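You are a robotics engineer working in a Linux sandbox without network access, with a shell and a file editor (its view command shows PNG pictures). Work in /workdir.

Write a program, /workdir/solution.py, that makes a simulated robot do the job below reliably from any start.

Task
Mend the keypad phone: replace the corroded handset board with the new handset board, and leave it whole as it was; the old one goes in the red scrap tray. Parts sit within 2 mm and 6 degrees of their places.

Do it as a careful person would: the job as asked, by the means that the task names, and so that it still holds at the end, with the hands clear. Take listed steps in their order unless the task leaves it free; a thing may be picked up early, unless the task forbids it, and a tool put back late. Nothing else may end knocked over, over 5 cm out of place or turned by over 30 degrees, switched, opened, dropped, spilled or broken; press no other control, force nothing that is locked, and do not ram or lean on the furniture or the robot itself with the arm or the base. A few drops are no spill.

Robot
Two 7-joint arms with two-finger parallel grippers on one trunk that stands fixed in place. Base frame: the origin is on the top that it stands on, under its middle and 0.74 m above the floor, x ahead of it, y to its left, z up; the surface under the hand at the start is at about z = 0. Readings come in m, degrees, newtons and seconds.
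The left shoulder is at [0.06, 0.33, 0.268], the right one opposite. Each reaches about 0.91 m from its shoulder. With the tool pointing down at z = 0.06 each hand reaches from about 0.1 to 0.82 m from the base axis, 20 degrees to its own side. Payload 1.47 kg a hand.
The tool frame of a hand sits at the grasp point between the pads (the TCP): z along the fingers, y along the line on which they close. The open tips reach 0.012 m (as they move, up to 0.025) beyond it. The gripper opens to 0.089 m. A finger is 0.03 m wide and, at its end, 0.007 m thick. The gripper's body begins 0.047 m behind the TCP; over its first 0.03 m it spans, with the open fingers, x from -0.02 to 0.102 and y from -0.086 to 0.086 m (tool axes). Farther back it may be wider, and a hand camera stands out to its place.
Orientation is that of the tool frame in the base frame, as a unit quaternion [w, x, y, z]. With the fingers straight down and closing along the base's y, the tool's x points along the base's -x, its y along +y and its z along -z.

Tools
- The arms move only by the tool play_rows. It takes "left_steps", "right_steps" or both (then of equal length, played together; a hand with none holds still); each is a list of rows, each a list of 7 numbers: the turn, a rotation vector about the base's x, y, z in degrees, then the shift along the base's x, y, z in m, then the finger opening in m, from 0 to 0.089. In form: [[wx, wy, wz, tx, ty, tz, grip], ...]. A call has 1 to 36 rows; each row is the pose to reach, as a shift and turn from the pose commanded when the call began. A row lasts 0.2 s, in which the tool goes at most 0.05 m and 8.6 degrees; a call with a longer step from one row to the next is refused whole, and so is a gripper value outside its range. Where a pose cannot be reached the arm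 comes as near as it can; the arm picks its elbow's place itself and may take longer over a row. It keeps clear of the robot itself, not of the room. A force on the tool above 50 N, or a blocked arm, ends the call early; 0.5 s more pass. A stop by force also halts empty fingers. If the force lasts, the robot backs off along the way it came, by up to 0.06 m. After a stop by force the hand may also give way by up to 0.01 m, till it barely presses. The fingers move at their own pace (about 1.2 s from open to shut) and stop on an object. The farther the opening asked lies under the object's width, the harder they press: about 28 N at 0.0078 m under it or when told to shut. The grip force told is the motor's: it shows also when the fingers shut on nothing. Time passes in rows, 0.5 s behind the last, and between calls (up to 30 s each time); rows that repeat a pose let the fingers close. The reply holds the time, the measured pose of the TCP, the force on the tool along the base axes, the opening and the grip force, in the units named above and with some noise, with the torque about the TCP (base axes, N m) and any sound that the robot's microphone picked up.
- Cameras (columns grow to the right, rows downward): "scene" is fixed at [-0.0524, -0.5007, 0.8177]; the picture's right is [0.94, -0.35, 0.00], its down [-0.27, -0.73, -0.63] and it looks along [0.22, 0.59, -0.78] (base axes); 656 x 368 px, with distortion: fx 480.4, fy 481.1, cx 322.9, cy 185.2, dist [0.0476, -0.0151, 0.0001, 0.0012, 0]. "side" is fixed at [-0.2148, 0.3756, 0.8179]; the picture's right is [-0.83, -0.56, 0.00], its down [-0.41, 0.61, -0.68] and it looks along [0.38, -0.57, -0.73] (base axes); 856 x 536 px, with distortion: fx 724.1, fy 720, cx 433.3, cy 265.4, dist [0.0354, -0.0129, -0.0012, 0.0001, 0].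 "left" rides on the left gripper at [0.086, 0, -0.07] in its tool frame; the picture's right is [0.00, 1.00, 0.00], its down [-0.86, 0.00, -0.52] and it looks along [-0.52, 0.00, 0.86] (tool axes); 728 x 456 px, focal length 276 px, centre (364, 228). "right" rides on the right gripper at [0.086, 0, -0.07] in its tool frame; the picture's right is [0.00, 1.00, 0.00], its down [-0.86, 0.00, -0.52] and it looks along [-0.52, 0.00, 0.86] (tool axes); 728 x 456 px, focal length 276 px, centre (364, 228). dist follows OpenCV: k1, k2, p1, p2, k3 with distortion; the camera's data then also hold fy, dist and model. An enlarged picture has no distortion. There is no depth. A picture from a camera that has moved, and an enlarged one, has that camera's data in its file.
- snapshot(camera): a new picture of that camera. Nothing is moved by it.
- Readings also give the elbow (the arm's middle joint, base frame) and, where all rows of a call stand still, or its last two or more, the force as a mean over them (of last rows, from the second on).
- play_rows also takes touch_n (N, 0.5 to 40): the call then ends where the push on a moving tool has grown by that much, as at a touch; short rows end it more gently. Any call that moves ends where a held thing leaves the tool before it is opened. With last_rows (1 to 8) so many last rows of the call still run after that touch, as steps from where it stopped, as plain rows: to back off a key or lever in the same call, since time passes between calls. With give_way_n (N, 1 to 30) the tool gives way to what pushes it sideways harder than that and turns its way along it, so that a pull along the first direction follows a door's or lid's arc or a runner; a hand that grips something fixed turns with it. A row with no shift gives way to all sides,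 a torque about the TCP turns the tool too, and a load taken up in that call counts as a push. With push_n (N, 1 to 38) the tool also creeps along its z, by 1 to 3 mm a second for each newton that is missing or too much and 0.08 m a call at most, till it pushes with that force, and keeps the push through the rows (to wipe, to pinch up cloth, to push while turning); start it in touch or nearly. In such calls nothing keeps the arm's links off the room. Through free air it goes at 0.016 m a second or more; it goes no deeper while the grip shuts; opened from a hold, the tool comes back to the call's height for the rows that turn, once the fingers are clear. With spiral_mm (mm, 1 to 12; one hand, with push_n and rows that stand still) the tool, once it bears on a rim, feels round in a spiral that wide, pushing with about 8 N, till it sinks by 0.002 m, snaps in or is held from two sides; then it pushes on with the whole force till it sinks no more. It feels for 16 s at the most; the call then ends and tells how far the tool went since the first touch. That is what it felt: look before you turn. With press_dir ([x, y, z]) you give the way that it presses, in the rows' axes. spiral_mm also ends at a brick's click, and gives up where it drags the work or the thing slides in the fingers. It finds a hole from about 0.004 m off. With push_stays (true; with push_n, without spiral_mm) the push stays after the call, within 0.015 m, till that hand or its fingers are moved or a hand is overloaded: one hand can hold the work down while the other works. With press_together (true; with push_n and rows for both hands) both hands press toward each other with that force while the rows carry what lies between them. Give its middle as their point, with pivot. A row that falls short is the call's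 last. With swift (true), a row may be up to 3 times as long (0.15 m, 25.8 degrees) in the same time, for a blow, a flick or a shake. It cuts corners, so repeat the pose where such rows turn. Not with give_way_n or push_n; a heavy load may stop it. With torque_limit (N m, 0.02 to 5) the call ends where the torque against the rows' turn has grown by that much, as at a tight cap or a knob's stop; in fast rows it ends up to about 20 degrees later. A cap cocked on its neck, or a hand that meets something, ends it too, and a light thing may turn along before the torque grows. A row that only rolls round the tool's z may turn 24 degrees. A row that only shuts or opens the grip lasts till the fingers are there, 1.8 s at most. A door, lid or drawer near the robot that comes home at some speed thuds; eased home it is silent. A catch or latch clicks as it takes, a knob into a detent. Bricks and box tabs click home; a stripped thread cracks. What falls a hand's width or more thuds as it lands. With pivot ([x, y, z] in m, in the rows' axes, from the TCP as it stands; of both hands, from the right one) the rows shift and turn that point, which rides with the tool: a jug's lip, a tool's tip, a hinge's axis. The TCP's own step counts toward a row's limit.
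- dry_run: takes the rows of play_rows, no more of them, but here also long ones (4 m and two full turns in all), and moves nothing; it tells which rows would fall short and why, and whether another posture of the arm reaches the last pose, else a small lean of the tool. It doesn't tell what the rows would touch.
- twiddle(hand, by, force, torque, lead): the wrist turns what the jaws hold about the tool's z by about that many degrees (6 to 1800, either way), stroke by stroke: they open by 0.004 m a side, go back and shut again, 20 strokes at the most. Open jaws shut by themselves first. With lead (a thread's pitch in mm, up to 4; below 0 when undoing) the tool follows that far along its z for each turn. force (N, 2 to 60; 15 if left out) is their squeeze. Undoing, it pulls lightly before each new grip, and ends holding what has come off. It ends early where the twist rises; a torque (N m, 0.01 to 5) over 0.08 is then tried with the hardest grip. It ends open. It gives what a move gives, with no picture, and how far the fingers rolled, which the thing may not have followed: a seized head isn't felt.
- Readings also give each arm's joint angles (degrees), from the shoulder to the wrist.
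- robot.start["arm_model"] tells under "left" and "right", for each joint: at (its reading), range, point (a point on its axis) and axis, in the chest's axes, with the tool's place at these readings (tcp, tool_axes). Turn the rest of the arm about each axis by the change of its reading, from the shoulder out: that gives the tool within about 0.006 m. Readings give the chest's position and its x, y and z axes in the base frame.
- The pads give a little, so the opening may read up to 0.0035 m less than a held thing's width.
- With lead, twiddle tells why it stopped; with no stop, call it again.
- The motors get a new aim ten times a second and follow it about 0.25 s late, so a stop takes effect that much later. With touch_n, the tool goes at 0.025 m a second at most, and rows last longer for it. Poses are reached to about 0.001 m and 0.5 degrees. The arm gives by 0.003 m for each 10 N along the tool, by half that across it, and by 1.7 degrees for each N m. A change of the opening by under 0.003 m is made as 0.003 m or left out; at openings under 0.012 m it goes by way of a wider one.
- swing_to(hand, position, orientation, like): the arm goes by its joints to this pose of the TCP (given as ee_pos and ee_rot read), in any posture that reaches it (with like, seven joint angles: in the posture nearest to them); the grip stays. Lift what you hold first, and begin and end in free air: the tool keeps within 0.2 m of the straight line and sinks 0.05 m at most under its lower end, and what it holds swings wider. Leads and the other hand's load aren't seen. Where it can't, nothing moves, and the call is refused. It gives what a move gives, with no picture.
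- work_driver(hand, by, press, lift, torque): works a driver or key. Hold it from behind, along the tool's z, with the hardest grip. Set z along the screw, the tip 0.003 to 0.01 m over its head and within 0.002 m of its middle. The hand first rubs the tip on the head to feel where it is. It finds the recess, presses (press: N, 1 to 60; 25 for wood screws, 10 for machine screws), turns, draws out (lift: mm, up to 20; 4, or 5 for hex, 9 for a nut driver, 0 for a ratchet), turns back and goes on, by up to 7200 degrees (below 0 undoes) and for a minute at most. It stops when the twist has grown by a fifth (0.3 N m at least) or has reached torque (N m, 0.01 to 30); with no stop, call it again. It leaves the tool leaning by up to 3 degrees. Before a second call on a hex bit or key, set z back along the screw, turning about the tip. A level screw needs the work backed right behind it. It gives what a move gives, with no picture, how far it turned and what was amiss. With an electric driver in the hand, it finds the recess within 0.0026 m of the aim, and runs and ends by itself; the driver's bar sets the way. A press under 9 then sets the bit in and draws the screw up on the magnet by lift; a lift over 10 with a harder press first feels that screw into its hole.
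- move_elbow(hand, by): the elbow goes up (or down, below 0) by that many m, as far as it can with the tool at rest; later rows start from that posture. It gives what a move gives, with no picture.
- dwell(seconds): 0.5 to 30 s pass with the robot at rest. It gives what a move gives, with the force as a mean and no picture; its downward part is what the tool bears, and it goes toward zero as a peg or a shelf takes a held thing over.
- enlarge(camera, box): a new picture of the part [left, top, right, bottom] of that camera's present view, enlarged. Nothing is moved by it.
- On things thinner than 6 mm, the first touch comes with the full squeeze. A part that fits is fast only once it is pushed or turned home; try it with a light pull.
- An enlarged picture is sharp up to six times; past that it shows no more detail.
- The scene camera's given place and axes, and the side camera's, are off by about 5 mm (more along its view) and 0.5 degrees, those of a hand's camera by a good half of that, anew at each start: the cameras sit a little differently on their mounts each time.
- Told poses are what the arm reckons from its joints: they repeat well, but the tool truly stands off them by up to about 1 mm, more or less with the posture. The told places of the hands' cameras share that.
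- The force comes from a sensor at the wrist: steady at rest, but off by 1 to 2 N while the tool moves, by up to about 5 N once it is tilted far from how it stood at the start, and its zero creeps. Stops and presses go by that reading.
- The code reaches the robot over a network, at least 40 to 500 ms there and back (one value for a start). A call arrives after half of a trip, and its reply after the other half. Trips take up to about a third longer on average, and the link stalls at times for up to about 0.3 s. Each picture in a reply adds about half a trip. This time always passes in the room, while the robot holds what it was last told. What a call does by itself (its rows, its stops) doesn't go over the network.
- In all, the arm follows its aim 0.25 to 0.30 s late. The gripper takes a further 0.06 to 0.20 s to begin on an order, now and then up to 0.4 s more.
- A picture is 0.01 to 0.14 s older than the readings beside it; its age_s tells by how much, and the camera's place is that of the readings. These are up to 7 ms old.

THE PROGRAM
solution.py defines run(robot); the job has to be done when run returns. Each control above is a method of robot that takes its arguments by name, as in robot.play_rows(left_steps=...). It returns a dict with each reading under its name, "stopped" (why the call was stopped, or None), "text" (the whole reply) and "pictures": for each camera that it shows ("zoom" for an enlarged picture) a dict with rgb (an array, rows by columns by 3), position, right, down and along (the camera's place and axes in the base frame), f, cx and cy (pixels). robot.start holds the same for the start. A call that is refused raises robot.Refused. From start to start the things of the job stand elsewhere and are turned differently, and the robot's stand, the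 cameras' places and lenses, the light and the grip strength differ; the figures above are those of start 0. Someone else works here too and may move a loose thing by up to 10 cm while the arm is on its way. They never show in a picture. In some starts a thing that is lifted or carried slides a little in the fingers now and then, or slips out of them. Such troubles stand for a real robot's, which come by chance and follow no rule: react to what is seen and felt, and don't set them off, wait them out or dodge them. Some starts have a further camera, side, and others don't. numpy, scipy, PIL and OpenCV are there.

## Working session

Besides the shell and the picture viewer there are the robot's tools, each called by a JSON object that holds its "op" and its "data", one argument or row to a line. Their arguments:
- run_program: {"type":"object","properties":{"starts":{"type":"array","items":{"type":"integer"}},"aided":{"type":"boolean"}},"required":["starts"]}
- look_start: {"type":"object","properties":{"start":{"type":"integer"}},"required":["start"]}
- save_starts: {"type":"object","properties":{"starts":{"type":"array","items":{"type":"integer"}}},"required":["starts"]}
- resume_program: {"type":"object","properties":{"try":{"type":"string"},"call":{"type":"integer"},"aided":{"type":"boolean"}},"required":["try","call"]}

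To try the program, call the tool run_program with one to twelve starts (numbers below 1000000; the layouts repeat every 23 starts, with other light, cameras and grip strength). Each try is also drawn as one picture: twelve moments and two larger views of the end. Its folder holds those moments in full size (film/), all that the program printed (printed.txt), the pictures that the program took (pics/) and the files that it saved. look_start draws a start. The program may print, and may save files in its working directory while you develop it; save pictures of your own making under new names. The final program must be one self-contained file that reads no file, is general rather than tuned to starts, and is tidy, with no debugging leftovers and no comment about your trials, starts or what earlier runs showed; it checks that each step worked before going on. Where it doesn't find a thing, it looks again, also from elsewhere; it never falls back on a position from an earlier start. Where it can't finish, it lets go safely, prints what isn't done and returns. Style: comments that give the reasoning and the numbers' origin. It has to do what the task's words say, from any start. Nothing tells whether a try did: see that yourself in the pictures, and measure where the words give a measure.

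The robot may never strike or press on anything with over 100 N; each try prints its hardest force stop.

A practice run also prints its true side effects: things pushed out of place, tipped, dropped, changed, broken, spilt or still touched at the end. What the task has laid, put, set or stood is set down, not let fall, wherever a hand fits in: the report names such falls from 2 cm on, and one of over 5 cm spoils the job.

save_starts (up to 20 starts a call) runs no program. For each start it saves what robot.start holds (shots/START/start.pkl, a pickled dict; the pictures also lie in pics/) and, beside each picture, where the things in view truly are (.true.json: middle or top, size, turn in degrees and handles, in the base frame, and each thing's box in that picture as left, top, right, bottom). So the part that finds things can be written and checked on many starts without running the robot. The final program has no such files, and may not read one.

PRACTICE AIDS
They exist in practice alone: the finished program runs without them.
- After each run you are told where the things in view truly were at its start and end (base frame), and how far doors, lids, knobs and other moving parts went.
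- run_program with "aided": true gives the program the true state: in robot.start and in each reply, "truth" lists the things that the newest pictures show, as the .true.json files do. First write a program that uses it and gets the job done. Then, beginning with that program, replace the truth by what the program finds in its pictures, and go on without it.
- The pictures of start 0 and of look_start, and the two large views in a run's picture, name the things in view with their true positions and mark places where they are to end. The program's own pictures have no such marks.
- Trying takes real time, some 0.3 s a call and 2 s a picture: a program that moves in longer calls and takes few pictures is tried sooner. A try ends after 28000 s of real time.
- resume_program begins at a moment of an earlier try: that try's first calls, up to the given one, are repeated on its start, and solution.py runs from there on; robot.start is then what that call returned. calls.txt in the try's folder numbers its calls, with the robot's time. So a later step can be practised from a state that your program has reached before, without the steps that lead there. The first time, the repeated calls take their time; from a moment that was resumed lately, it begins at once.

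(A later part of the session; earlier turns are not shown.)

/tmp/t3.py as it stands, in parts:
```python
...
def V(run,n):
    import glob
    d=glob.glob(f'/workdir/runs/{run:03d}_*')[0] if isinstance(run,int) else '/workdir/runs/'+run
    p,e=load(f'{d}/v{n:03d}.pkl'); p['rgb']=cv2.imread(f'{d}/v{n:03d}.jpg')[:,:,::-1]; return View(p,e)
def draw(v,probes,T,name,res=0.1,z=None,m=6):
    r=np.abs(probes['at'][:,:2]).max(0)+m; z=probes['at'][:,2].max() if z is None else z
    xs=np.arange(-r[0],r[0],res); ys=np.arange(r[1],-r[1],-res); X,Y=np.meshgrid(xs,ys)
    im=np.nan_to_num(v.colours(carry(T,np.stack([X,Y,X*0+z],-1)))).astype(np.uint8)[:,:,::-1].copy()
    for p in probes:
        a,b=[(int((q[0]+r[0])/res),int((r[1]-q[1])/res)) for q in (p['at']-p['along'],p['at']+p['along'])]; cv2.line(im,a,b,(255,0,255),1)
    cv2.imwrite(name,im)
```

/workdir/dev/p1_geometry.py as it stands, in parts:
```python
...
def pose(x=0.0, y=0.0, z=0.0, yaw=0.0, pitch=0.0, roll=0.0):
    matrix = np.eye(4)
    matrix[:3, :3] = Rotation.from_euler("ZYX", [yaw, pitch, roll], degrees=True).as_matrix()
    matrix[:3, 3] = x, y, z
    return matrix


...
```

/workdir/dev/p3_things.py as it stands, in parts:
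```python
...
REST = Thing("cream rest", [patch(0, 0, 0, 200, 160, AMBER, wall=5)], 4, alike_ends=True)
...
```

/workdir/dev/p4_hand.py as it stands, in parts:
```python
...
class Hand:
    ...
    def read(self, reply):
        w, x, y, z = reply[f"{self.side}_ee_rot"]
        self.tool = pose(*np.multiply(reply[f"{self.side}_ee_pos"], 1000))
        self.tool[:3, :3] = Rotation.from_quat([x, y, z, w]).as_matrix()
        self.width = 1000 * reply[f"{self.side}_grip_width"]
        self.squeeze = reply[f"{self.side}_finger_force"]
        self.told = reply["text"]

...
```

```bash
cd /workdir; cat dev/p4_hand.py
```

```text
# ---------------------------------------------------------------------------------- a hand

MOUNT = pose(86.2, 0, -70.3, pitch=-31.13) @ pose(yaw=90)  # the camera in the tool's frame
TRAVEL = 66   # TCP height at which fingers and load clear the keys, the highest thing at 34
SURVEY = 190  # TCP height from which one picture covers most of the mat
OVERHEAD = 350  # TCP height that clears the leaflet (265 mm), also where a swing sags
ACROSS = [66, -20, 0, 145, 0, 55, 66]  # joint angles of either arm reaching across, elbow up
FITS = 0.65   # share of a thing's probes that have to agree; look-alikes stay below it


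class Hand:
    def __init__(self, robot, side):
        self.robot, self.side = robot, side
        self.outward = 1 if side == "left" else -1
        self.read(robot.start)
        self.opening = 89
        self.lens = robot.start["pictures"][side]
        self.mount, self.mount_error = MOUNT, np.eye(4)
        self.held = self.grip = None  # the part in the jaws and its pose in the tool's frame

    # ---- moving

    def read(self, reply):
        w, x, y, z = reply[f"{self.side}_ee_rot"]
        self.tool = pose(*np.multiply(reply[f"{self.side}_ee_pos"], 1000))
        self.tool[:3, :3] = Rotation.from_quat([x, y, z, w]).as_matrix()
        self.width = 1000 * reply[f"{self.side}_grip_width"]
        self.squeeze = reply[f"{self.side}_finger_force"]
        self.told = reply["text"]

    def play(self, poses, touch=None):
        """Pass through poses, a row each. Tells whether a touch ended it.

        Rows count from the last reading, so an error in one call never adds to the next.
        """
        rows = [[*turn_between(self.tool, p), *shift_between(self.tool, p) / 1000,
                 self.opening / 1000] for p in poses]
        options = {"touch_n": touch} if touch else {}
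        reply = self.robot.play_rows(**{f"{self.side}_steps": np.array(rows).tolist()}, **options)
        self.read(reply)
        if self.held and not self.holds(self.held):
            raise Mishap(f"the {self.held.name} slipped out of the fingers")
        if reply["stopped"] and not touch:
            raise Mishap(f"the {self.side} hand was stopped: {reply['stopped']}")
        return bool(reply["stopped"])

    def move(self, *targets, stride=30.0, touch=None):
        """Go through poses in straight lines, resting a row at each so as to cut no corner."""
        poses = [self.tool]
        for target in targets:
            start = poses[-1]
            shift, turn = shift_between(start, target), turn_between(start, target)
            count = int(max(norm(shift) / stride, norm(turn) / 7)) + 1
            poses += [moved(start, shift * k, turn * k) for k in np.arange(1, count + 1) / count]
            poses.append(target)
        for first in range(1, len(poses), 36):
            if self.play(poses[first:first + 36], touch):
                return True
            if not touch and norm(shift_between(self.tool, poses[first:first + 36][-1])) > 8:
                raise Mishap(f"the {self.side} hand cannot reach there")
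        return False

    def travel(self, target):
        """Go to a pose over the top of all things on the mat; more gently with a load."""
        stride = 15 if self.held else 35
        if norm(shift_between(self.tool, target)[:2]) < 3:
            self.move(target, stride=stride)
        else:
            self.move(clear(self.tool), clear(target), target, stride=stride)

    def settle(self, target):
        """Come to within 0.35 mm and 0.25 degrees of a pose.

        The arm ignores steps under a millimetre and ends each longer one about half a
        millimetre off, so it steps aside and comes back until its reading is right.
        """
        for n in range(10):
            shift, turn = shift_between(self.tool, target), turn_between(self.tool, target)
            if np.abs(shift[:2]).max() < 0.35 and abs(turn[2]) < 0.3 and abs(shift[2]) < 1:
                return
            aside = moved(target, (6 * np.cos(2.4 * n), 6 * np.sin(2.4 * n), 1.5), (0, 0, 2))
            self.move(aside, moved(self.tool, shift / 2, turn / 2))

    def lower(self, distance, force=1.5):
        """Go straight down till a touch; short rows keep the overshoot under a newton."""
        return self.move(raised(self.tool, -distance), stride=0.6, touch=force)

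    def set_jaws(self, opening):
        self.opening = opening
        self.play([self.tool] * 3)

    def holds(self, part):
        return abs(self.width - part.width) < 3 and self.squeeze > 5

    def swing(self, target):
        x, y, z, w = Rotation.from_matrix(target[:3, :3]).as_quat().tolist()
        self.read(self.robot.swing_to(hand=self.side, position=(target[:3, 3] / 1000).tolist(),
                                      orientation=[w, x, y, z], like=ACROSS))

    def park(self):
        """Go up and out to the arm's own side, where the other arm has the whole mat."""
        self.move(raised(self.tool, max(0, OVERHEAD - self.tool[2, 3])), stride=40)
        self.swing(pose(330, 520 * self.outward, OVERHEAD, yaw=90 * self.outward) @ DOWN)

    def enter(self):
        self.swing(pose(230, 0, OVERHEAD) @ DOWN)

    # ---- looking

    def view(self, points=None):
        """A picture enlarged round points in space, or else the camera's whole view."""
        size = np.array(self.lens["rgb"].shape[1::-1])
        middle, share = size / 2, 1
        if points is not None:
            local = carry(inv(self.tool @ self.mount @ self.mount_error), points)
            pixels = (self.lens["cx"], self.lens["cy"]) + self.lens["f"] * local[:, :2] / local[:, 2:]
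            share = np.clip((np.ptp(pixels, axis=0) / size).max(), 1 / 6, 1)  # sharp to six times
            middle = (pixels.min(0) + pixels.max(0)) / 2
        corner = np.clip(middle - share * size / 2, 0, (1 - share) * size)
        box = np.rint([*corner, *corner + share * size]).astype(int).tolist()
        view = View(self.robot.enlarge(camera=self.side, box=box)["pictures"]["zoom"],
                    self.mount_error)
        self.tool = view.told @ inv(self.mount)
        return view

    def calibrate(self):
        """Find how the camera really sits on its mount, from where it sees the fingers."""
        self.opening = 50  # all of both fingers' outline shows
        for vantage in self.vantages(MIDDLE):
            self.travel(vantage)
            self.set_jaws(self.opening)
            probes, tool = finger_edges(self.width), self.tool
            view = self.view(bounds(probes, tool, 8))
            # The mount is off by up to about 6 mm, but by only 0.3 degrees.
            fits = [view.fit(probes, tool @ pose(z=z), 3.4, lean=0.3, swing=0.3) for z in (-4, 0, 4)]
            seen, quality = max(fits, key=lambda fit: fit[1])
            if quality > 0.85:
                self.mount = inv(tool) @ view.told
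                self.mount_error = inv(view.told) @ tool @ inv(seen) @ view.told
                return
        raise Stuck(f"the {self.side} camera does not show its fingers clearly")

    def look(self, thing, guess, span=6, swing=10):
        """The thing's pose, if it shows near a guess from where the hand is now."""
        probes = thing.probes.copy()
        if thing is self.held and thing.soft:  # squeezed, it would seem to lie farther off
            probes["at"][:, 1] *= self.width / thing.width
        view = self.view(bounds(probes, guess, span + 3))
        starts = [guess, *view.candidates(probes, guess, span, swing, thing.grain, 3)]
        seen, quality = max((view.fit(probes, start, thing.grain) for start in starts),
                            key=lambda fit: fit[1])
        return seen if quality >= FITS else None

    def vantages(self, near):
        """Poses for a wide look round a place, kept clear of the trunk and the leaflet."""
        for x, y in ((50, 0), (90, -110), (90, 110), (-20, 110), (-20, -110)):
            if self.held:  # a load stays low, as it might slip
                spot = carry(pose(*near[:3, 3], yaw=heading(self.tool)), (x, y, 0))
                frame, height = self.tool, TRAVEL + 5
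            else:
                spot, frame, height = near[:3, 3] + (x, y, 0), DOWN, SURVEY
            spot = np.clip(spot, (150, -300, height), (280, 300, height))
            yield moved(frame, spot - frame[:3, 3])

    def inspect(self, thing, guess):
        """Go over a part and measure it from there."""
        self.opening = thing.width + thing.play
        for _ in range(2):
            self.travel(clear(level(guess) @ thing.grip(thing.height + 8, thing.width)))
            seen = self.look(thing, guess, span=10, swing=15)
            if seen is None or norm(shift_between(guess, seen)) < 5:
                break
            guess = seen
        return seen

    def find(self, thing, expected=None):
        """A thing's pose from close by: where it is expected, or else wherever it shows."""
        if expected is not None and isinstance(thing, Part):
            seen = self.inspect(thing, expected)
            if seen is not None:
                return seen
        near = MIDDLE if expected is None else expected
        grain = max(thing.grain, 1.4)  # a pixel of the wide view is about 1.2 mm
        for vantage in self.vantages(near):
            self.travel(vantage)
            view = self.view()
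            # Things lie on the mat or a rest (2 to 14 mm high) or on the phone (26 mm).
            fits = [view.fit(thing.probes, start, grain) for height in (7, 22) for start in
                    view.candidates(thing.probes, pose(*vantage[:2, 3], height), 220, 180, grain, 6)]
            for guess, quality in sorted(fits, key=lambda fit: -fit[1])[:4]:
                seen = self.look(thing, guess) if quality > 0.4 else None
                if seen is not None and thing.alike_ends:
                    seen = facing(seen, -45 * self.outward)
                if seen is not None and isinstance(thing, Part):
                    seen = self.inspect(thing, seen)
                if seen is not None:
                    return seen
        raise Stuck(f"the {thing.name} is nowhere to be seen")

    # ---- handling

    def measure_grip(self):
        """See where the held part sits in the fingers now; it may have slid."""
        seen = self.look(self.held, self.tool @ self.grip, span=10, swing=15)
        if seen is None:
            raise Mishap(f"the {self.held.name} does not show in the fingers")
        self.grip = inv(self.tool) @ seen

    def pick(self, part, place):
        """Take a part that the hand stands over, and lift it clear."""
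        place = place if tilt(place) > 4 else level(place)
        self.opening = part.width + part.play
        self.travel(place @ part.grip(part.height + 3, self.opening))
        self.settle(place @ part.grip(part.height + 3, self.opening))
        # Down to the grip's depth and a little more, or till the fingertips stand on
        # something; they reach farther as they shut.
        target = place @ part.grip(part.depth, part.width)
        self.lower(self.tool[2, 3] - target[2, 3] + 0.8)
        short = self.tool[2, 3] - target[2, 3]
        if short > 1.8:
            raise Mishap(f"the fingers meet something {short:.1f} mm above the {part.name}")
        if short < -0.5:
            self.move(raised(self.tool, -short))
        seen = self.look(part, place)
        if seen is None or misfit(part, seen, place)[0] > 2:
            raise Mishap(f"the {part.name} is no longer where it was seen")
        self.set_jaws(part.width - 8)  # the full grip
        if not self.holds(part):
            raise Mishap(f"the jaws shut to {self.width:.1f} mm, not on the {part.name}")
        self.held, self.grip = part, inv(self.tool) @ place
        if self.move(raised(self.tool, 6), stride=1, touch=20):
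            raise Mishap(f"the {part.name} does not come free")
        self.move(clear(self.tool), stride=10)
        self.measure_grip()

    def release(self):
        part, self.held = self.held, None
        self.set_jaws(part.width + part.play)
        self.move(raised(self.tool, 8), clear(raised(self.tool, 8)), stride=4)

    def put_down(self, goal):
        """Set the held part on whatever surface lies at a place, by feel."""
        self.travel(clear(raised(goal, 12) @ inv(self.grip)))
        self.measure_grip()
        self.travel(raised(goal, 12) @ inv(self.grip))
        if not self.lower(20):
            raise Mishap(f"there is nothing under the {self.held.name} to put it on")
        place = self.tool @ self.grip
        self.release()
        return place

    def seat(self, goal):
        """Line the held part up over its seat and lower it in."""
        part, over = self.held, raised(goal, self.held.hover)
        self.travel(clear(over @ inv(self.grip)))
        self.measure_grip()
        for _ in range(4):
            self.travel(over @ inv(self.grip))
            self.settle(over @ inv(self.grip))
            self.measure_grip()
            if misfit(part, self.tool @ self.grip, over)[0] > 0.7:
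                continue
            self.lower(part.hover + 2)
            if misfit(part, self.tool @ self.grip, goal)[1] < part.slack:
                place = self.tool @ self.grip
                self.release()
                return place
            self.move(raised(self.tool, part.hover), stride=2)
            self.measure_grip()
        raise Mishap(f"the {part.name} does not go into its seat")

    def press(self, spot, opening, force):
        """Push with the fingertips on a spot. Tells whether something was heard to snap."""
        self.opening = opening
        self.travel(raised(spot, 4) @ DOWN @ pose(z=-tip_reach(opening)))
        if not self.lower(7):
            raise Mishap("there is nothing there to press on")
        self.lower(force / 2, force)  # the arm gives by 0.3 mm a newton
        snapped = "heard" in self.told
        self.move(raised(self.tool, 10), stride=5)
        return snapped

    def let_go(self):
        """After a mishap: set down what is still held, open and rise."""
        if self.held and self.holds(self.held):
            self.lower(self.tool[2, 3] - 20)
        place = self.tool @ self.grip if self.held else None
        self.held = None
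        self.set_jaws(min(89, self.width + 6))
        self.move(clear(self.tool), stride=5)
        return place
```

```bash
cd /workdir; cat dev/p5_task.py dev/dbg.py dev/mk.sh; cat /tmp/t3.py
```

```text
# --------------------------------------------------------------------------------- the job

def transfer(hand, part, place, goal, exact):
    """Bring the part that the hand stands over to its goal, till a look shows it there."""
    for _ in range(6):
        try:
            hand.pick(part, place)
            place = hand.seat(goal) if exact else hand.put_down(goal)
        except Mishap as mishap:
            print(f"Trying again: {mishap}.")
            dropped = hand.let_go()
            place = place if dropped is None else dropped
        place = hand.find(part, place)
        aside, above = misfit(part, place, goal)
        if part is COVER and exact:
            for force in (24, 30, 36):
                if aside > 1.2 or above > 2.4:
                    break
                snapped = hand.press(place @ pose(11, 0, 7), 32, force)
                place = hand.find(part, place)
                aside, above = misfit(part, place, goal)
                if snapped and above < 0.9 or above < 0.5:
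                    break
        if (aside < 1 and above < 0.9) if exact else (aside < 10 and above < 6):
            return place
    raise Stuck(f"the {part.name} does not get to its place")


def run(robot):
    left, right = Hand(robot, "left"), Hand(robot, "right")
    left.park()
    right.park()
    right.enter()
    right.calibrate()
    rest = level(right.find(REST))
    seats, places = {}, {}
    for part in (COVER, KEYPAD, DISPLAY, CAPSULE):
        seats[part] = right.find(part, None if part is COVER else seats[COVER] @ ON_BOARD[part])
        places[part] = transfer(right, part, seats[part], rest @ PARKING[part], False)
    right.park()
    left.enter()
    left.calibrate()
    tray = level(left.find(TRAY))
    new = left.find(NEW_BOARD)
    seat = left.find(OLD_BOARD, seats[COVER])
    transfer(left, OLD_BOARD, seat, tray, False)
    transfer(left, NEW_BOARD, left.find(NEW_BOARD, new), seat, True)
    left.park()
    right.enter()
    right.find(NEW_BOARD, seats[COVER])
    for part in (CAPSULE, DISPLAY, KEYPAD, COVER):
        transfer(right, part, right.find(part, places[part]), seats[part], True)
    right.park()

# ======================= development only
import pickle, traceback
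_log = open("log.txt", "w"); _n = [0]; _clock = [0]
def log(*a): _log.write(" ".join(str(x) for x in a) + "\n"); _log.flush()
def un(T):
    if T is None: return "None"
    a = Rotation.from_matrix(T[:3, :3]).as_euler("ZYX", degrees=True)
    return "(%.2f %.2f %.2f|%.2f %.2f %.2f)" % (*T[:3, 3], *a)
def _fmt(a):
    return a.name if isinstance(a, Thing) else un(a) if isinstance(a, np.ndarray) and a.shape == (4, 4) else ("%.2f" % a if isinstance(a, float) else str(a))
_print = print
def print(*a): _print(*a); log("PRINT", *a)
_read = Hand.read
def read(self, reply):
    _read(self, reply); _clock[0] = reply["clock"]; s = self.side
    _n[0] += reply is not self.robot.start
    extra = [l for l in reply["text"].split("\n") if not l.startswith(("left_", "right_", "clock", "chest", "stopped")) and "joints allow" not in l and l.strip()]
    self.F = reply[s + "_contact_force"]; self.J = reply[s + "_joint angles"]
    log("      #%d t%.0f" % (_n[0], reply["clock"]), s[0], un(self.tool @ DOWN), "F", self.F, "w%.1f" % self.width, self.squeeze, (reply.get("stopped") or "")[:90], *(extra if reply is not self.robot.start else []))
Hand.read = read
_init = View.__init__
def init(self, picture, e):
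    _init(self, picture, e); _n[0] += 1; self.n = _n[0]; self.best = []; View.last = self
    name = "v%03d" % _n[0]
    cv2.imwrite(name + ".jpg", picture["rgb"][:, :, ::-1], [1, 95])
    pickle.dump(({k: v for k, v in picture.items() if k != "rgb"}, e), open(name + ".pkl", "wb"))
View.__init__ = init
_fit = View.fit
def fit(self, *a, **k):
    r = _fit(self, *a, **k); self.best.append(round(float(r[1]), 2)); return r
View.fit = fit
def _wrap(name):
    f = getattr(Hand, name)
    def g(self, *a, **k):
        if name not in ("look", "measure_grip"): log("  " if name in ("settle", "lower", "inspect") else "", ">", name, *map(_fmt, a), k or "")
        r = f(self, *a, **k)
        if name == "look": log("    look v%03d" % View.last.n, a[0].name, un(r), "q", View.last.best)
        if name == "measure_grip": log("    grip", un(inv(self.grip) @ DOWN))
        if name == "calibrate": log("    cal v%03d" % View.last.n, un(self.mount_error), un(self.mount), View.last.best)
        if name == "swing": log("    J", self.J)
        return r
    setattr(Hand, name, g)
for _name in "look measure_grip calibrate find pick seat put_down settle lower let_go swing press".split(): _wrap(_name)
_misfit = misfit
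def misfit(*a):
    r = _misfit(*a); log("    misfit %.2f %.2f" % r); return r
_run = run
def run(robot):
    try: _run(robot)
    except Exception: log(traceback.format_exc()); _print(traceback.format_exc()[-400:])
    log("END", _clock[0])
#!/bin/bash
cd /workdir/dev; cat p1_geometry.py p2_vision.py p3_things.py p4_hand.py p5_task.py "$@" > /workdir/solution.py; python3 -c "import ast;ast.parse(open('/workdir/solution.py').read())"
exec(open('/tmp/t2.py').read().split("if __name__")[0])
def V(run,n):
    import glob
    d=glob.glob(f'/workdir/runs/{run:03d}_*')[0] if isinstance(run,int) else '/workdir/runs/'+run
    p,e=load(f'{d}/v{n:03d}.pkl'); p['rgb']=cv2.imread(f'{d}/v{n:03d}.jpg')[:,:,::-1]; return View(p,e)
def draw(v,probes,T,name,res=0.1,z=None,m=6):
    r=np.abs(probes['at'][:,:2]).max(0)+m; z=probes['at'][:,2].max() if z is None else z
    xs=np.arange(-r[0],r[0],res); ys=np.arange(r[1],-r[1],-res); X,Y=np.meshgrid(xs,ys)
    im=np.nan_to_num(v.colours(carry(T,np.stack([X,Y,X*0+z],-1)))).astype(np.uint8)[:,:,::-1].copy()
    for p in probes:
        a,b=[(int((q[0]+r[0])/res),int((r[1]-q[1])/res)) for q in (p['at']-p['along'],p['at']+p['along'])]; cv2.line(im,a,b,(255,0,255),1)
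    cv2.imwrite(name,im)
```

```bash
cd /workdir; grep -v "^      #" runs/019_start1/log.txt | tail -90 | cut -c1-200; ls runs/019_start1 | head -20
```

```text
    grip (-2.54 -0.03 26.53|0.14 7.00 0.07)
    misfit 0.58 -0.62
   > lower 8 
    misfit 0.62 0.05
 > find display (211.54 0.28 26.98|0.32 -0.01 0.07) 
    look v197 display (211.10 0.09 26.99|0.41 0.07 -0.08) q [1.0, 1.0, 0.47, 0.22]
    misfit 0.24 0.04
 > find keypad (161.85 179.17 6.71|0.23 -0.04 -0.35) 
    look v199 keypad (162.14 179.13 6.83|0.26 -0.01 -0.52) q [0.9, 0.9, 0.25, 0.38]
 > pick keypad (162.14 179.13 6.83|0.26 -0.01 -0.52) 
   > settle (162.14 179.13 41.04|0.26 0.00 180.00) 
   > lower 7.12 
    look v205 keypad (162.22 179.22 6.96|0.26 0.30 -0.56) q [0.85, 0.85, 0.17, 0.15]
    misfit 0.20 0.30
    look v209 keypad (161.73 179.25 36.34|0.60 0.78 -0.57) q [0.88, 0.88, 0.28, 0.3]
    grip (0.48 -0.22 28.87|-0.50 -0.89 0.70)
 > seat (163.18 -0.07 26.99|0.23 0.20 -0.45) 
    look v211 keypad (162.90 0.08 37.03|0.19 0.48 -0.54) q [0.9, 0.9, 0.23, 0.47]
    grip (0.56 -0.20 28.91|-0.44 -0.84 0.65)
   > settle (163.84 -0.04 61.90|-0.20 -0.64 -179.81) 
    look v219 keypad (162.95 -0.14 33.12|0.13 0.07 -0.32) q [0.9, 0.9, 0.5, 0.38]
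    grip (0.54 -0.19 28.90|-0.35 -0.85 0.62)
    misfit 0.29 0.21
   > lower 8 
    misfit 0.48 -0.39
 > find keypad (163.24 0.35 26.50|0.00 0.05 -0.28) 
    look v224 keypad (163.60 0.17 26.91|0.43 0.22 -0.50) q [0.9, 0.9, 0.3, 0.47]
    misfit 0.58 -0.07
 > find front cover (147.75 235.82 6.91|0.18 0.29 -0.23) 
    look v226 front cover (147.85 235.98 6.93|0.19 0.28 -0.02) q [0.87, 0.87]
 > pick front cover (147.85 235.98 6.93|0.19 0.28 -0.02) 
   > settle (147.85 235.98 38.11|0.19 0.00 180.00) 
   > lower 6.71 
PRINT Trying again: the fingers meet something 6.0 mm above the front cover.
 > let_go 
 > find front cover (147.85 235.98 6.93|0.19 0.28 -0.02) 
    look v235 front cover (147.76 235.82 6.91|0.18 0.25 0.15) q [0.87, 0.87]
    misfit 239.68 -19.06
 > pick front cover (147.76 235.82 6.91|0.18 0.25 0.15) 
   > settle (147.76 235.82 38.09|0.18 0.00 180.00) 
   > lower 6.13 
PRINT Trying again: the fingers meet something 5.9 mm above the front cover.
 > let_go 
 > find front cover (147.76 235.82 6.91|0.18 0.25 0.15) 
    look v241 front cover (147.78 235.90 7.03|0.17 0.32 -0.25) q [0.87, 0.87]
    misfit 239.80 -18.89
 > pick front cover (147.78 235.90 7.03|0.17 0.32 -0.25) 
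   > settle (147.78 235.90 38.21|0.17 0.00 180.00) 
   > lower 7.61 
PRINT Trying again: the fingers meet something 6.8 mm above the front cover.
 > let_go 
 > find front cover (147.78 235.90 7.03|0.17 0.32 -0.25) 
    look v250 front cover (147.65 235.80 6.85|0.18 0.32 -0.23) q [0.87, 0.87]
    misfit 239.74 -19.08
 > pick front cover (147.65 235.80 6.85|0.18 0.32 -0.23) 
   > settle (147.65 235.80 38.03|0.18 0.00 180.00) 
   > lower 6.49 
PRINT Trying again: the fingers meet something 5.7 mm above the front cover.
 > let_go 
 > find front cover (147.65 235.80 6.85|0.18 0.32 -0.23) 
    look v266 front cover (147.89 236.07 6.90|0.19 0.31 -0.23) q [0.87, 0.87]
    misfit 239.96 -19.03
 > pick front cover (147.89 236.07 6.90|0.19 0.31 -0.23) 
   > settle (147.89 236.07 38.09|0.19 0.00 180.00) 
   > lower 6.83 
PRINT Trying again: the fingers meet something 5.9 mm above the front cover.
 > let_go 
 > find front cover (147.89 236.07 6.90|0.19 0.31 -0.23) 
    look v275 front cover (147.83 236.03 6.91|0.18 0.31 -0.18) q [0.87, 0.87]
    misfit 239.92 -19.04
 > pick front cover (147.83 236.03 6.91|0.18 0.31 -0.18) 
   > settle (147.83 236.03 38.10|0.18 0.00 180.00) 
   > lower 7.22 
PRINT Trying again: the fingers meet something 4.9 mm above the front cover.
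 > let_go 
 > find front cover (147.83 236.03 6.91|0.18 0.31 -0.18) 
    look v284 front cover (147.72 236.05 7.11|0.18 0.28 0.04) q [0.87, 0.87]
    misfit 239.93 -18.88
Traceback (most recent call last):
  File "solution.py", line 754, in run
    try: _run(robot)
         ~~~~^^^^^^^
  File "solution.py", line 703, in run
    transfer(right, part, right.find(part, places[part]), seats[part], True)
    ~~~~~~~~^^^^^^^^^^^^^^^^^^^^^^^^^^^^^^^^^^^^^^^^^^^^^^^^^^^^^^^^^^^^^^^^
  File "solution.py", line 677, in transfer
    raise Stuck(f"the {part.name} does not get to its place")
<run_path>.Stuck: the front cover does not get to its place

END 532.1
calls.txt
film
film.png
log.txt
pics
printed.txt
solution.py
v008.jpg
v008.pkl
v010.jpg
v010.pkl
v011.jpg
v011.pkl
v013.jpg
v013.pkl
v014.jpg
v014.pkl
v016.jpg
v016.pkl
v022.jpg
```

```bash
cd /workdir; awk '/look v226/{f=1} f' runs/019_start1/log.txt | head -60 | cut -c1-260; echo ....; grep -n "front cover" runs/019_start1/log.txt | head -12 | cut -c1-200
```

```text
    look v226 front cover (147.85 235.98 6.93|0.19 0.28 -0.02) q [0.87, 0.87]
 > pick front cover (147.85 235.98 6.93|0.19 0.28 -0.02) 
      #227 t444 r (147.80 236.50 39.20|-0.23 -0.11 -0.11) F [-0.2, 0.0, -0.1] w58.0 0.1 
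   > settle (147.85 235.98 38.11|0.19 0.00 180.00) 
      #228 t446 r (147.90 235.90 39.50|0.34 -0.23 -0.00) F [0.2, 0.0, -0.2] w58.0 0.1 
      #229 t447 r (147.90 236.00 39.50|0.34 -0.11 -0.00) F [0.1, 0.1, -0.3] w58.0 0.1  right hand out of reach, approached as far as the arm can: row 1 (row 1: the arm would meet the robot's body; short by 0.006 m and 2.0 degrees)
      #230 t450 r (147.90 236.10 38.20|0.34 0.34 -0.11) F [0.1, 0.1, -0.1] w58.0 0.1 
   > lower 6.71 
      #231 t452 r (147.80 236.10 38.30|0.34 0.34 0.00) F [0.0, 0.0, -0.2] w58.0 0.1  right hand out of reach, approached as far as the arm can: row 6 (row 6: the arm would meet the robot's body; short by 0.003 m and 0.0 degrees)
PRINT Trying again: the fingers meet something 6.0 mm above the front cover.
 > let_go 
      #232 t454 r (147.80 236.10 38.30|0.34 0.34 0.00) F [0.0, 0.6, 0.0] w64.0 0.0 
      #233 t456 r (147.90 236.10 65.90|0.34 0.23 0.00) F [0.0, 0.3, -0.3] w64.0 0.1 
 > find front cover (147.85 235.98 6.93|0.19 0.28 -0.02) 
      #234 t457 r (147.60 236.00 65.70|-0.23 -0.46 0.00) F [0.1, 0.0, -0.2] w58.0 0.1 
    look v235 front cover (147.76 235.82 6.91|0.18 0.25 0.15) q [0.87, 0.87]
    misfit 239.68 -19.06
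 > pick front cover (147.76 235.82 6.91|0.18 0.25 0.15) 
      #236 t459 r (148.10 235.70 37.60|0.34 0.34 -0.11) F [0.1, 0.2, -0.1] w58.0 0.1 
   > settle (147.76 235.82 38.09|0.18 0.00 180.00) 
   > lower 6.13 
      #237 t461 r (147.80 235.70 38.20|0.34 0.23 0.00) F [0.1, 0.0, 0.1] w58.0 0.0  right hand out of reach, approached as far as the arm can: row 7 (row 7: the arm would meet the robot's body; short by 0.003 m and 0.0 degrees)
PRINT Trying again: the fingers meet something 5.9 mm above the front cover.
 > let_go 
      #238 t463 r (147.90 235.60 38.10|0.34 0.23 0.00) F [0.2, -0.2, -0.4] w64.0 0.0 
      #239 t466 r (147.90 235.10 65.30|0.34 0.23 0.00) F [-0.2, 0.4, -0.3] w64.0 0.0 
 > find front cover (147.76 235.82 6.91|0.18 0.25 0.15) 
      #240 t467 r (148.60 236.00 66.30|0.34 0.23 0.00) F [0.1, -0.1, -0.1] w58.0 0.1 
    look v241 front cover (147.78 235.90 7.03|0.17 0.32 -0.25) q [0.87, 0.87]
    misfit 239.80 -18.89
 > pick front cover (147.78 235.90 7.03|0.17 0.32 -0.25) 
      #242 t469 r (146.30 236.40 42.00|-0.23 -0.12 -0.34) F [-0.3, -0.2, 0.1] w58.0 0.1  right hand out of reach, approached as far as the arm can: row 1 (row 1: the arm would meet the robot's body; short by 0.004 m and 0.0 degrees)
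   > settle (147.78 235.90 38.21|0.17 0.00 180.00) 
      #243 t471 r (148.50 236.10 39.50|0.23 -0.46 -0.12) F [0.0, 0.1, -0.2] w58.0 0.0 
      #244 t472 r (148.30 236.10 39.50|0.23 -0.34 -0.12) F [0.1, 0.1, -0.3] w58.0 0.1  right hand out of reach, approached as far as the arm can: row 1 (row 1: the arm would meet the robot's body; short by 0.006 m and 2.0 degrees)
      #245 t473 r (148.00 235.60 39.20|0.46 -0.12 0.34) F [0.1, 0.3, 0.1] w58.0 0.1 
   > lower 7.61 
      #246 t476 r (148.00 235.60 39.20|0.46 -0.12 0.34) F [-0.1, 0.0, -0.1] w58.0 0.1  right hand out of reach, approached as far as the arm can: row 6 (row 6: the arm would meet the robot's body; short by 0.003 m and 0.0 degrees)
PRINT Trying again: the fingers meet something 6.8 mm above the front cover.
 > let_go 
      #247 t477 r (148.00 235.60 39.20|-0.11 -0.11 0.34) F [0.0, 0.0, 0.0] w64.0 0.1 
      #248 t480 r (147.40 236.20 65.90|-0.11 -0.11 0.34) F [0.2, 0.2, -0.1] w64.0 0.2 
 > find front cover (147.78 235.90 7.03|0.17 0.32 -0.25) 
      #249 t481 r (148.40 235.60 65.60|0.34 0.23 -0.11) F [-0.1, 0.2, -0.4] w58.0 0.0 
    look v250 front cover (147.65 235.80 6.85|0.18 0.32 -0.23) q [0.87, 0.87]
    misfit 239.74 -19.08
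 > pick front cover (147.65 235.80 6.85|0.18 0.32 -0.23) 
      #251 t483 r (147.80 235.70 41.60|0.46 -0.23 -0.34) F [0.0, -0.1, -0.1] w58.0 0.0  right hand out of reach, approached as far as the arm can: row 1 (row 1: the arm would meet the robot's body; short by 0.003 m and 0.0 degrees)
   > settle (147.65 235.80 38.03|0.18 0.00 180.00) 
      #252 t484 r (147.40 236.00 39.60|0.34 0.23 -0.11) F [0.0, 0.0, 0.0] w58.0 0.1 
      #253 t485 r (147.40 236.00 39.60|0.34 0.23 -0.11) F [0.1, 0.0, -0.1] w58.0 0.1  right hand out of reach, approached as far as the arm can: row 1 (row 1: the arm would meet the robot's body; short by 0.006 m and 2.0 degrees)
      #254 t488 r (147.50 235.70 39.10|0.11 -0.11 0.23) F [0.1, 0.1, -0.1] w58.0 0.1 
      #255 t489 r (147.80 236.50 39.10|0.11 -0.11 0.23) F [-0.1, 0.0, 0.1] w58.0 0.2  right hand out of reach, approached as far as the arm can: row 1 (row 1: the arm would meet the robot's body; short by 0.005 m and 2.0 degrees)
      #256 t490 r (147.80 236.40 39.10|0.11 -0.11 0.23) F [0.1, -0.1, -0.4] w58.0 0.0  right hand out of reach, approached as far as the arm can: row 1 (row 1: the arm would meet the robot's body; short by 0.006 m and 2.0 degrees)
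      #257 t492 r (148.20 236.00 38.80|0.69 0.23 -0.23) F [-0.1, -0.1, -0.3] w58.0 0.0 
      #258 t493 r (148.40 236.00 39.00|0.69 0.23 -0.23) F [0.0, -0.2, -0.1] w58.0 0.0  right hand out of reach, approached as far as the arm can: row 1 (row 1: the arm would meet the robot's body; short by 0.006 m and 2.0 degrees)
      #259 t494 r (148.40 236.00 39.00|0.69 0.23 -0.23) F [-0.1, 0.0, -0.2] w58.0 0.1  right hand out of reach, approached as far as the arm can: row 1 (row 1: the arm would meet the robot's body; short by 0.007 m and 2.0 degrees)
      #260 t495 r (148.20 236.40 38.70|0.34 -0.34 -0.00) F [-0.1, 0.5, 0.1] w58.0 0.1 
      #261 t496 r (148.40 236.60 37.90|0.34 -0.34 -0.00) F [-0.1, 0.3, -0.1] w58.0 0.1  right hand out of reach, approached as far as the arm can: row 1 (row 1: the arm would meet the robot's body; short by 0.006 m and 2.0 degrees)
   > lower 6.49 
....
21: > find front cover None 
23:    look v014 front cover (189.63 -0.44 26.64|0.10 0.00 0.01) q [0.86, 0.86]
25:    look v016 front cover (190.01 -0.05 26.09|0.10 0.21 -0.07) q [0.86, 0.86, 0.86]
26: > pick front cover (190.01 -0.05 26.09|0.10 0.21 -0.07) 
34:    look v022 front cover (190.16 0.01 26.04|0.10 0.21 -0.04) q [0.85, 0.85]
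39:    look v026 front cover (190.16 -0.74 41.35|0.13 0.21 -0.08) q [0.83, 0.83, 0.77]
43:    look v028 front cover (148.26 235.51 39.80|0.17 0.20 0.23) q [0.83, 0.83, 0.51, 0.17]
50: > find front cover (147.93 235.95 6.89|0.14 0.24 0.18) 
52:    look v034 front cover (147.75 235.82 6.91|0.18 0.29 -0.23) q [0.87, 0.87]
358: > find front cover (147.75 235.82 6.91|0.18 0.29 -0.23) 
360:    look v226 front cover (147.85 235.98 6.93|0.19 0.28 -0.02) q [0.87, 0.87]
361: > pick front cover (147.85 235.98 6.93|0.19 0.28 -0.02) 
```

```bash
cd /workdir; ls runs/019_start1/film; for s in 1 2 3 4; do echo == $s; grep -c "out of reach" runs/019_start$s/log.txt; grep "out of reach" runs/019_start$s/log.txt | awk '{print $1,$3,$4,$5,$6}' | head -8; grep "    J" runs/019_start$s/log.txt; done; head -30 runs/019_start1/calls.txt | cut -c1-200
```

```text
00_0s.png
01_26s.png
02_52s.png
03_77s.png
04_103s.png
05_133s.png
06_173s.png
07_224s.png
08_281s.png
09_347s.png
10_433s.png
11_533s.png
== 1
18
#229 r (147.90 236.00 39.50|0.34
#231 r (147.80 236.10 38.30|0.34
#237 r (147.80 235.70 38.20|0.34
#242 r (146.30 236.40 42.00|-0.23
#244 r (148.30 236.10 39.50|0.23
#246 r (148.00 235.60 39.20|0.46
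#251 r (147.80 235.70 41.60|0.46
#253 r (147.40 236.00 39.60|0.34
    J [24.5, -42.0, -39.4, 122.4, -25.3, 92.2, 82.0]
    J [24.6, -42.2, -39.6, 122.3, -25.2, 92.2, 81.8]
    J [59.4, -20.8, 2.5, 117.6, 0.8, 83.0, 61.7]
    J [24.6, -41.7, -39.5, 122.1, -25.1, 92.5, 82.1]
    J [61.3, -20.5, 1.6, 117.3, 0.0, 83.4, 62.8]
    J [24.5, -42.1, -39.6, 122.3, -25.3, 92.2, 81.8]
    J [61.1, -20.7, 1.5, 117.6, 0.5, 83.1, 62.4]
== 2
5
#244 r (149.00 238.60 38.50|0.34
#247 r (149.00 237.30 37.80|0.23
#249 r (149.40 239.30 38.60|0.69
#252 r (148.80 237.90 38.80|0.69
#253 r (149.00 238.00 37.80|0.69
    J [24.4, -41.9, -39.4, 122.3, -25.3, 92.2, 82.1]
    J [24.8, -41.9, -39.7, 122.1, -25.1, 92.3, 81.7]
    J [61.3, -20.5, 1.0, 117.2, 0.3, 83.4, 62.2]
    J [24.7, -41.7, -39.6, 121.9, -25.0, 92.4, 81.9]
    J [60.9, -20.7, 1.4, 117.5, 0.3, 83.2, 62.1]
    J [24.8, -42.0, -39.9, 122.0, -25.1, 92.4, 81.8]
    J [61.6, -20.7, 0.7, 117.5, 0.3, 83.2, 62.4]
    J [26.0, -42.8, -40.0, 122.3, -26.1, 92.6, 83.0]
== 3
1
#239 r (149.50 236.80 38.60|0.11
    J [24.6, -42.0, -39.5, 122.2, -25.2, 92.2, 81.8]
    J [24.5, -42.0, -39.6, 122.2, -25.1, 92.2, 81.9]
    J [61.5, -20.3, 1.3, 117.1, 0.4, 83.5, 62.6]
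    J [24.8, -41.4, -39.6, 121.8, -25.0, 92.5, 81.9]
    J [61.3, -20.7, 1.1, 117.6, 0.3, 83.0, 62.1]
    J [24.6, -41.9, -39.3, 122.4, -25.2, 92.2, 82.2]
    J [61.3, -20.6, 1.0, 117.4, 0.2, 83.2, 62.4]
    J [25.5, -42.7, -40.1, 122.3, -25.7, 92.5, 82.4]
== 4
0
    J [24.6, -42.0, -39.4, 122.3, -25.3, 92.4, 82.0]
    J [24.5, -41.9, -39.6, 122.2, -25.0, 92.2, 81.8]
    J [61.3, -20.7, 0.9, 117.5, 0.4, 83.2, 62.3]
    J [24.8, -41.8, -39.7, 122.0, -25.0, 92.4, 81.9]
    J [61.2, -20.7, 1.3, 117.4, 0.4, 83.3, 62.3]
1 1.5 s play_rows
2 7.1 s swing_to
3 8.4 s play_rows
4 13.8 s swing_to
5 16.4 s swing_to
6 20.6 s play_rows
7 22.1 s play_rows
8 22.4 s enlarge
9 24.0 s play_rows
10 24.5 s enlarge
11 25.7 s enlarge
12 27.3 s play_rows
13 27.6 s enlarge
14 33.7 s enlarge
15 37.1 s play_rows
16 37.5 s enlarge
17 39.0 s play_rows
18 40.6 s play_rows
19 42.3 s play_rows
20 43.9 s play_rows
21 47.2 s play_rows
22 47.6 s enlarge
23 49.9 s play_rows
24 52.3 s play_rows
25 53.6 s play_rows
26 53.9 s enlarge
27 59.2 s play_rows
28 59.6 s enlarge
29 61.4 s play_rows
30 66.4 s play_rows
```

View /workdir/runs/019_start1/film.png

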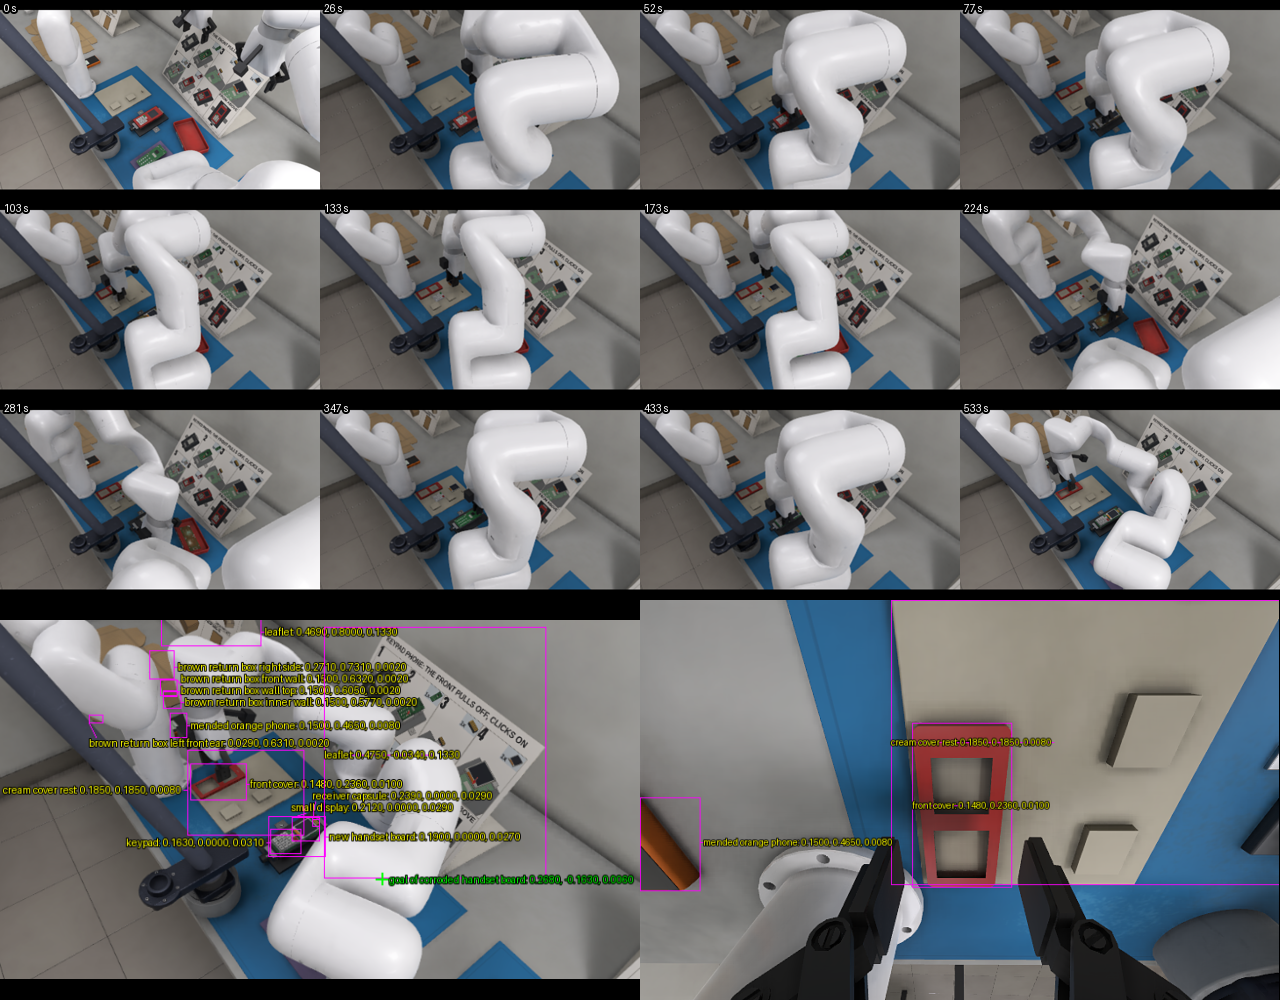

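```bash
cd /workdir; grep -n "cream rest" runs/019_start1/log.txt | cut -c1-160; cat > /tmp/a1.py <<'E'
exec(open('/tmp/t3.py').read())
v=V('019_start1',11)
draw(v,REST.probes,pose(185,185,7),'/tmp/rest.png',res=0.4,z=7,m=70)
E
python3 /tmp/a1.py; awk '/> find red scrap/{f=1} f' runs/019_start4/log.txt | grep -v "^      #" | head -70 | cut -c1-220
```

```text
18: > find cream rest 
20:    look v011 cream rest (183.44 185.47 5.28|0.16 0.43 -0.21) q [1.0, 0.5, 1.0]
 > find red scrap tray 
    look v100 red scrap tray (259.03 -219.28 2.18|-88.96 -1.37 0.40) q [0.93, 0.47]
 > find new board 
    look v103 new board (114.03 -145.62 13.26|-0.07 -0.00 0.22) q [0.97, 0.97]
    look v105 new board (114.23 -145.26 14.30|0.02 -0.17 0.11) q [1.0, 1.0, 0.5, 0.53]
 > find corroded board (190.57 0.69 26.55|0.03 -0.34 0.41) 
    look v107 corroded board (189.58 -0.20 26.44|-0.33 -0.25 0.04) q [0.94, 0.94, 0.06, 0.94]
 > pick corroded board (189.58 -0.20 26.44|-0.33 -0.25 0.04) 
   > settle (190.73 -0.21 57.76|-0.33 12.00 180.00) 
   > lower 9.33 
    look v114 corroded board (189.23 0.02 26.19|-0.34 -0.23 0.15) q [0.72, 0.72]
    misfit 0.42 0.00
    look v118 corroded board (189.87 -0.74 42.64|0.15 -0.14 0.11) q [0.78, 0.78, 0.11, 0.19]
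    grip (0.60 0.22 23.69|-0.46 12.32 -0.41)
 > put_down (259.03 -219.28 2.18|-88.96 0.00 0.00) 
    look v120 corroded board (258.80 -218.86 42.71|-88.97 0.08 0.40) q [0.83, 0.83, 0.5, 0.36]
    grip (0.31 0.20 23.57|-0.46 12.35 -0.43)
   > lower 20 
 > find corroded board (259.22 -219.87 9.33|-89.08 -0.17 -0.18) 
    look v126 corroded board None q [0.64, 0.64, 0.56]
    look v129 corroded board None q [0.47, 0.47]
    look v130 corroded board None q [0.47, 0.47]
    look v131 corroded board None q [0.47, 0.47]
    look v132 corroded board None q [0.5, 0.5]
    look v135 corroded board (112.70 -144.66 12.62|0.02 -0.15 -0.06) q [0.78, 0.78]
    look v137 corroded board (113.91 -145.35 14.39|0.02 -0.22 0.22) q [1.0, 1.0, 1.0, 1.0]
    misfit 215.94 12.48
 > pick corroded board (113.91 -145.35 14.39|0.02 -0.22 0.22) 
   > settle (115.06 -145.35 45.71|0.02 12.00 180.00) 
   > lower 8.68 
    look v141 corroded board (114.35 -145.25 14.17|0.03 -0.15 0.04) q [0.89, 0.89]
    misfit 0.45 -0.07
    look v145 corroded board (114.40 -145.64 42.93|0.02 -0.06 0.47) q [0.86, 0.86, 0.86, 0.86]
    grip (1.01 0.19 23.56|0.16 12.27 -0.53)
 > put_down (259.03 -219.28 2.18|-88.96 0.00 0.00) 
    look v147 corroded board (258.40 -219.31 42.67|-88.86 -0.15 -0.01) q [0.67, 0.67, 0.42, 0.72]
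    grip (0.87 0.20 23.44|0.14 12.37 -0.54)
   > lower 20 
 > find corroded board (259.46 -218.98 9.46|-88.88 -0.10 -0.06) 
    look v153 corroded board (259.50 -219.29 9.05|-89.33 -0.17 0.25) q [0.94, 0.94, 0.61, 0.22]
    misfit 0.82 7.09
 > pick corroded board (259.50 -219.29 9.05|-89.33 -0.17 0.25) 
   > settle (259.52 -220.44 40.36|-89.33 12.00 180.00) 
   > lower 8.32 
PRINT Trying again: the fingers meet something 3.3 mm above the corroded board.
 > let_go 
 > find corroded board (259.50 -219.29 9.05|-89.33 -0.17 0.25) 
    look v161 corroded board (257.78 -218.11 9.02|-89.68 -0.27 0.23) q [0.86, 0.86, 0.5, 0.86]
    misfit 2.36 7.16
 > pick corroded board (257.78 -218.11 9.02|-89.68 -0.27 0.23) 
   > settle (257.79 -219.26 40.34|-89.68 12.00 180.00) 
   > lower 8.35 
    look v165 corroded board (258.41 -217.56 8.61|-89.25 -0.21 0.14) q [0.83, 0.83, 0.72]
    misfit 1.23 -0.19
    look v169 corroded board (257.32 -218.23 41.61|-89.15 -0.04 0.20) q [0.83, 0.83, 0.47, 0.5]
    grip (0.55 0.19 24.04|-0.62 11.82 -0.28)
 > put_down (259.03 -219.28 2.18|-88.96 0.00 0.00) 
    look v171 corroded board (259.47 -218.81 42.50|-89.16 -0.04 0.09) q [0.86, 0.86, 0.47, 0.47]
    grip (0.57 0.11 24.05|-0.59 11.82 -0.15)
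   > lower 20 
 > find corroded board (258.86 -219.96 9.05|-88.67 0.19 -0.25) 
    look v177 corroded board (258.88 -219.61 8.87|-88.62 -0.14 0.56) q [0.94, 0.94, 0.61, 0.25]
    misfit 0.64 7.00
 > pick corroded board (258.88 -219.61 8.87|-88.62 -0.14 0.56) 
   > settle (258.91 -220.76 40.18|-88.62 12.00 180.00) 
   > lower 8.60 
    look v184 corroded board (258.59 -217.43 8.80|-88.13 -0.27 0.27) q [0.81, 0.81]
    misfit 2.45 0.25
PRINT Trying again: the corroded board is no longer where it was seen.
 > let_go 
```

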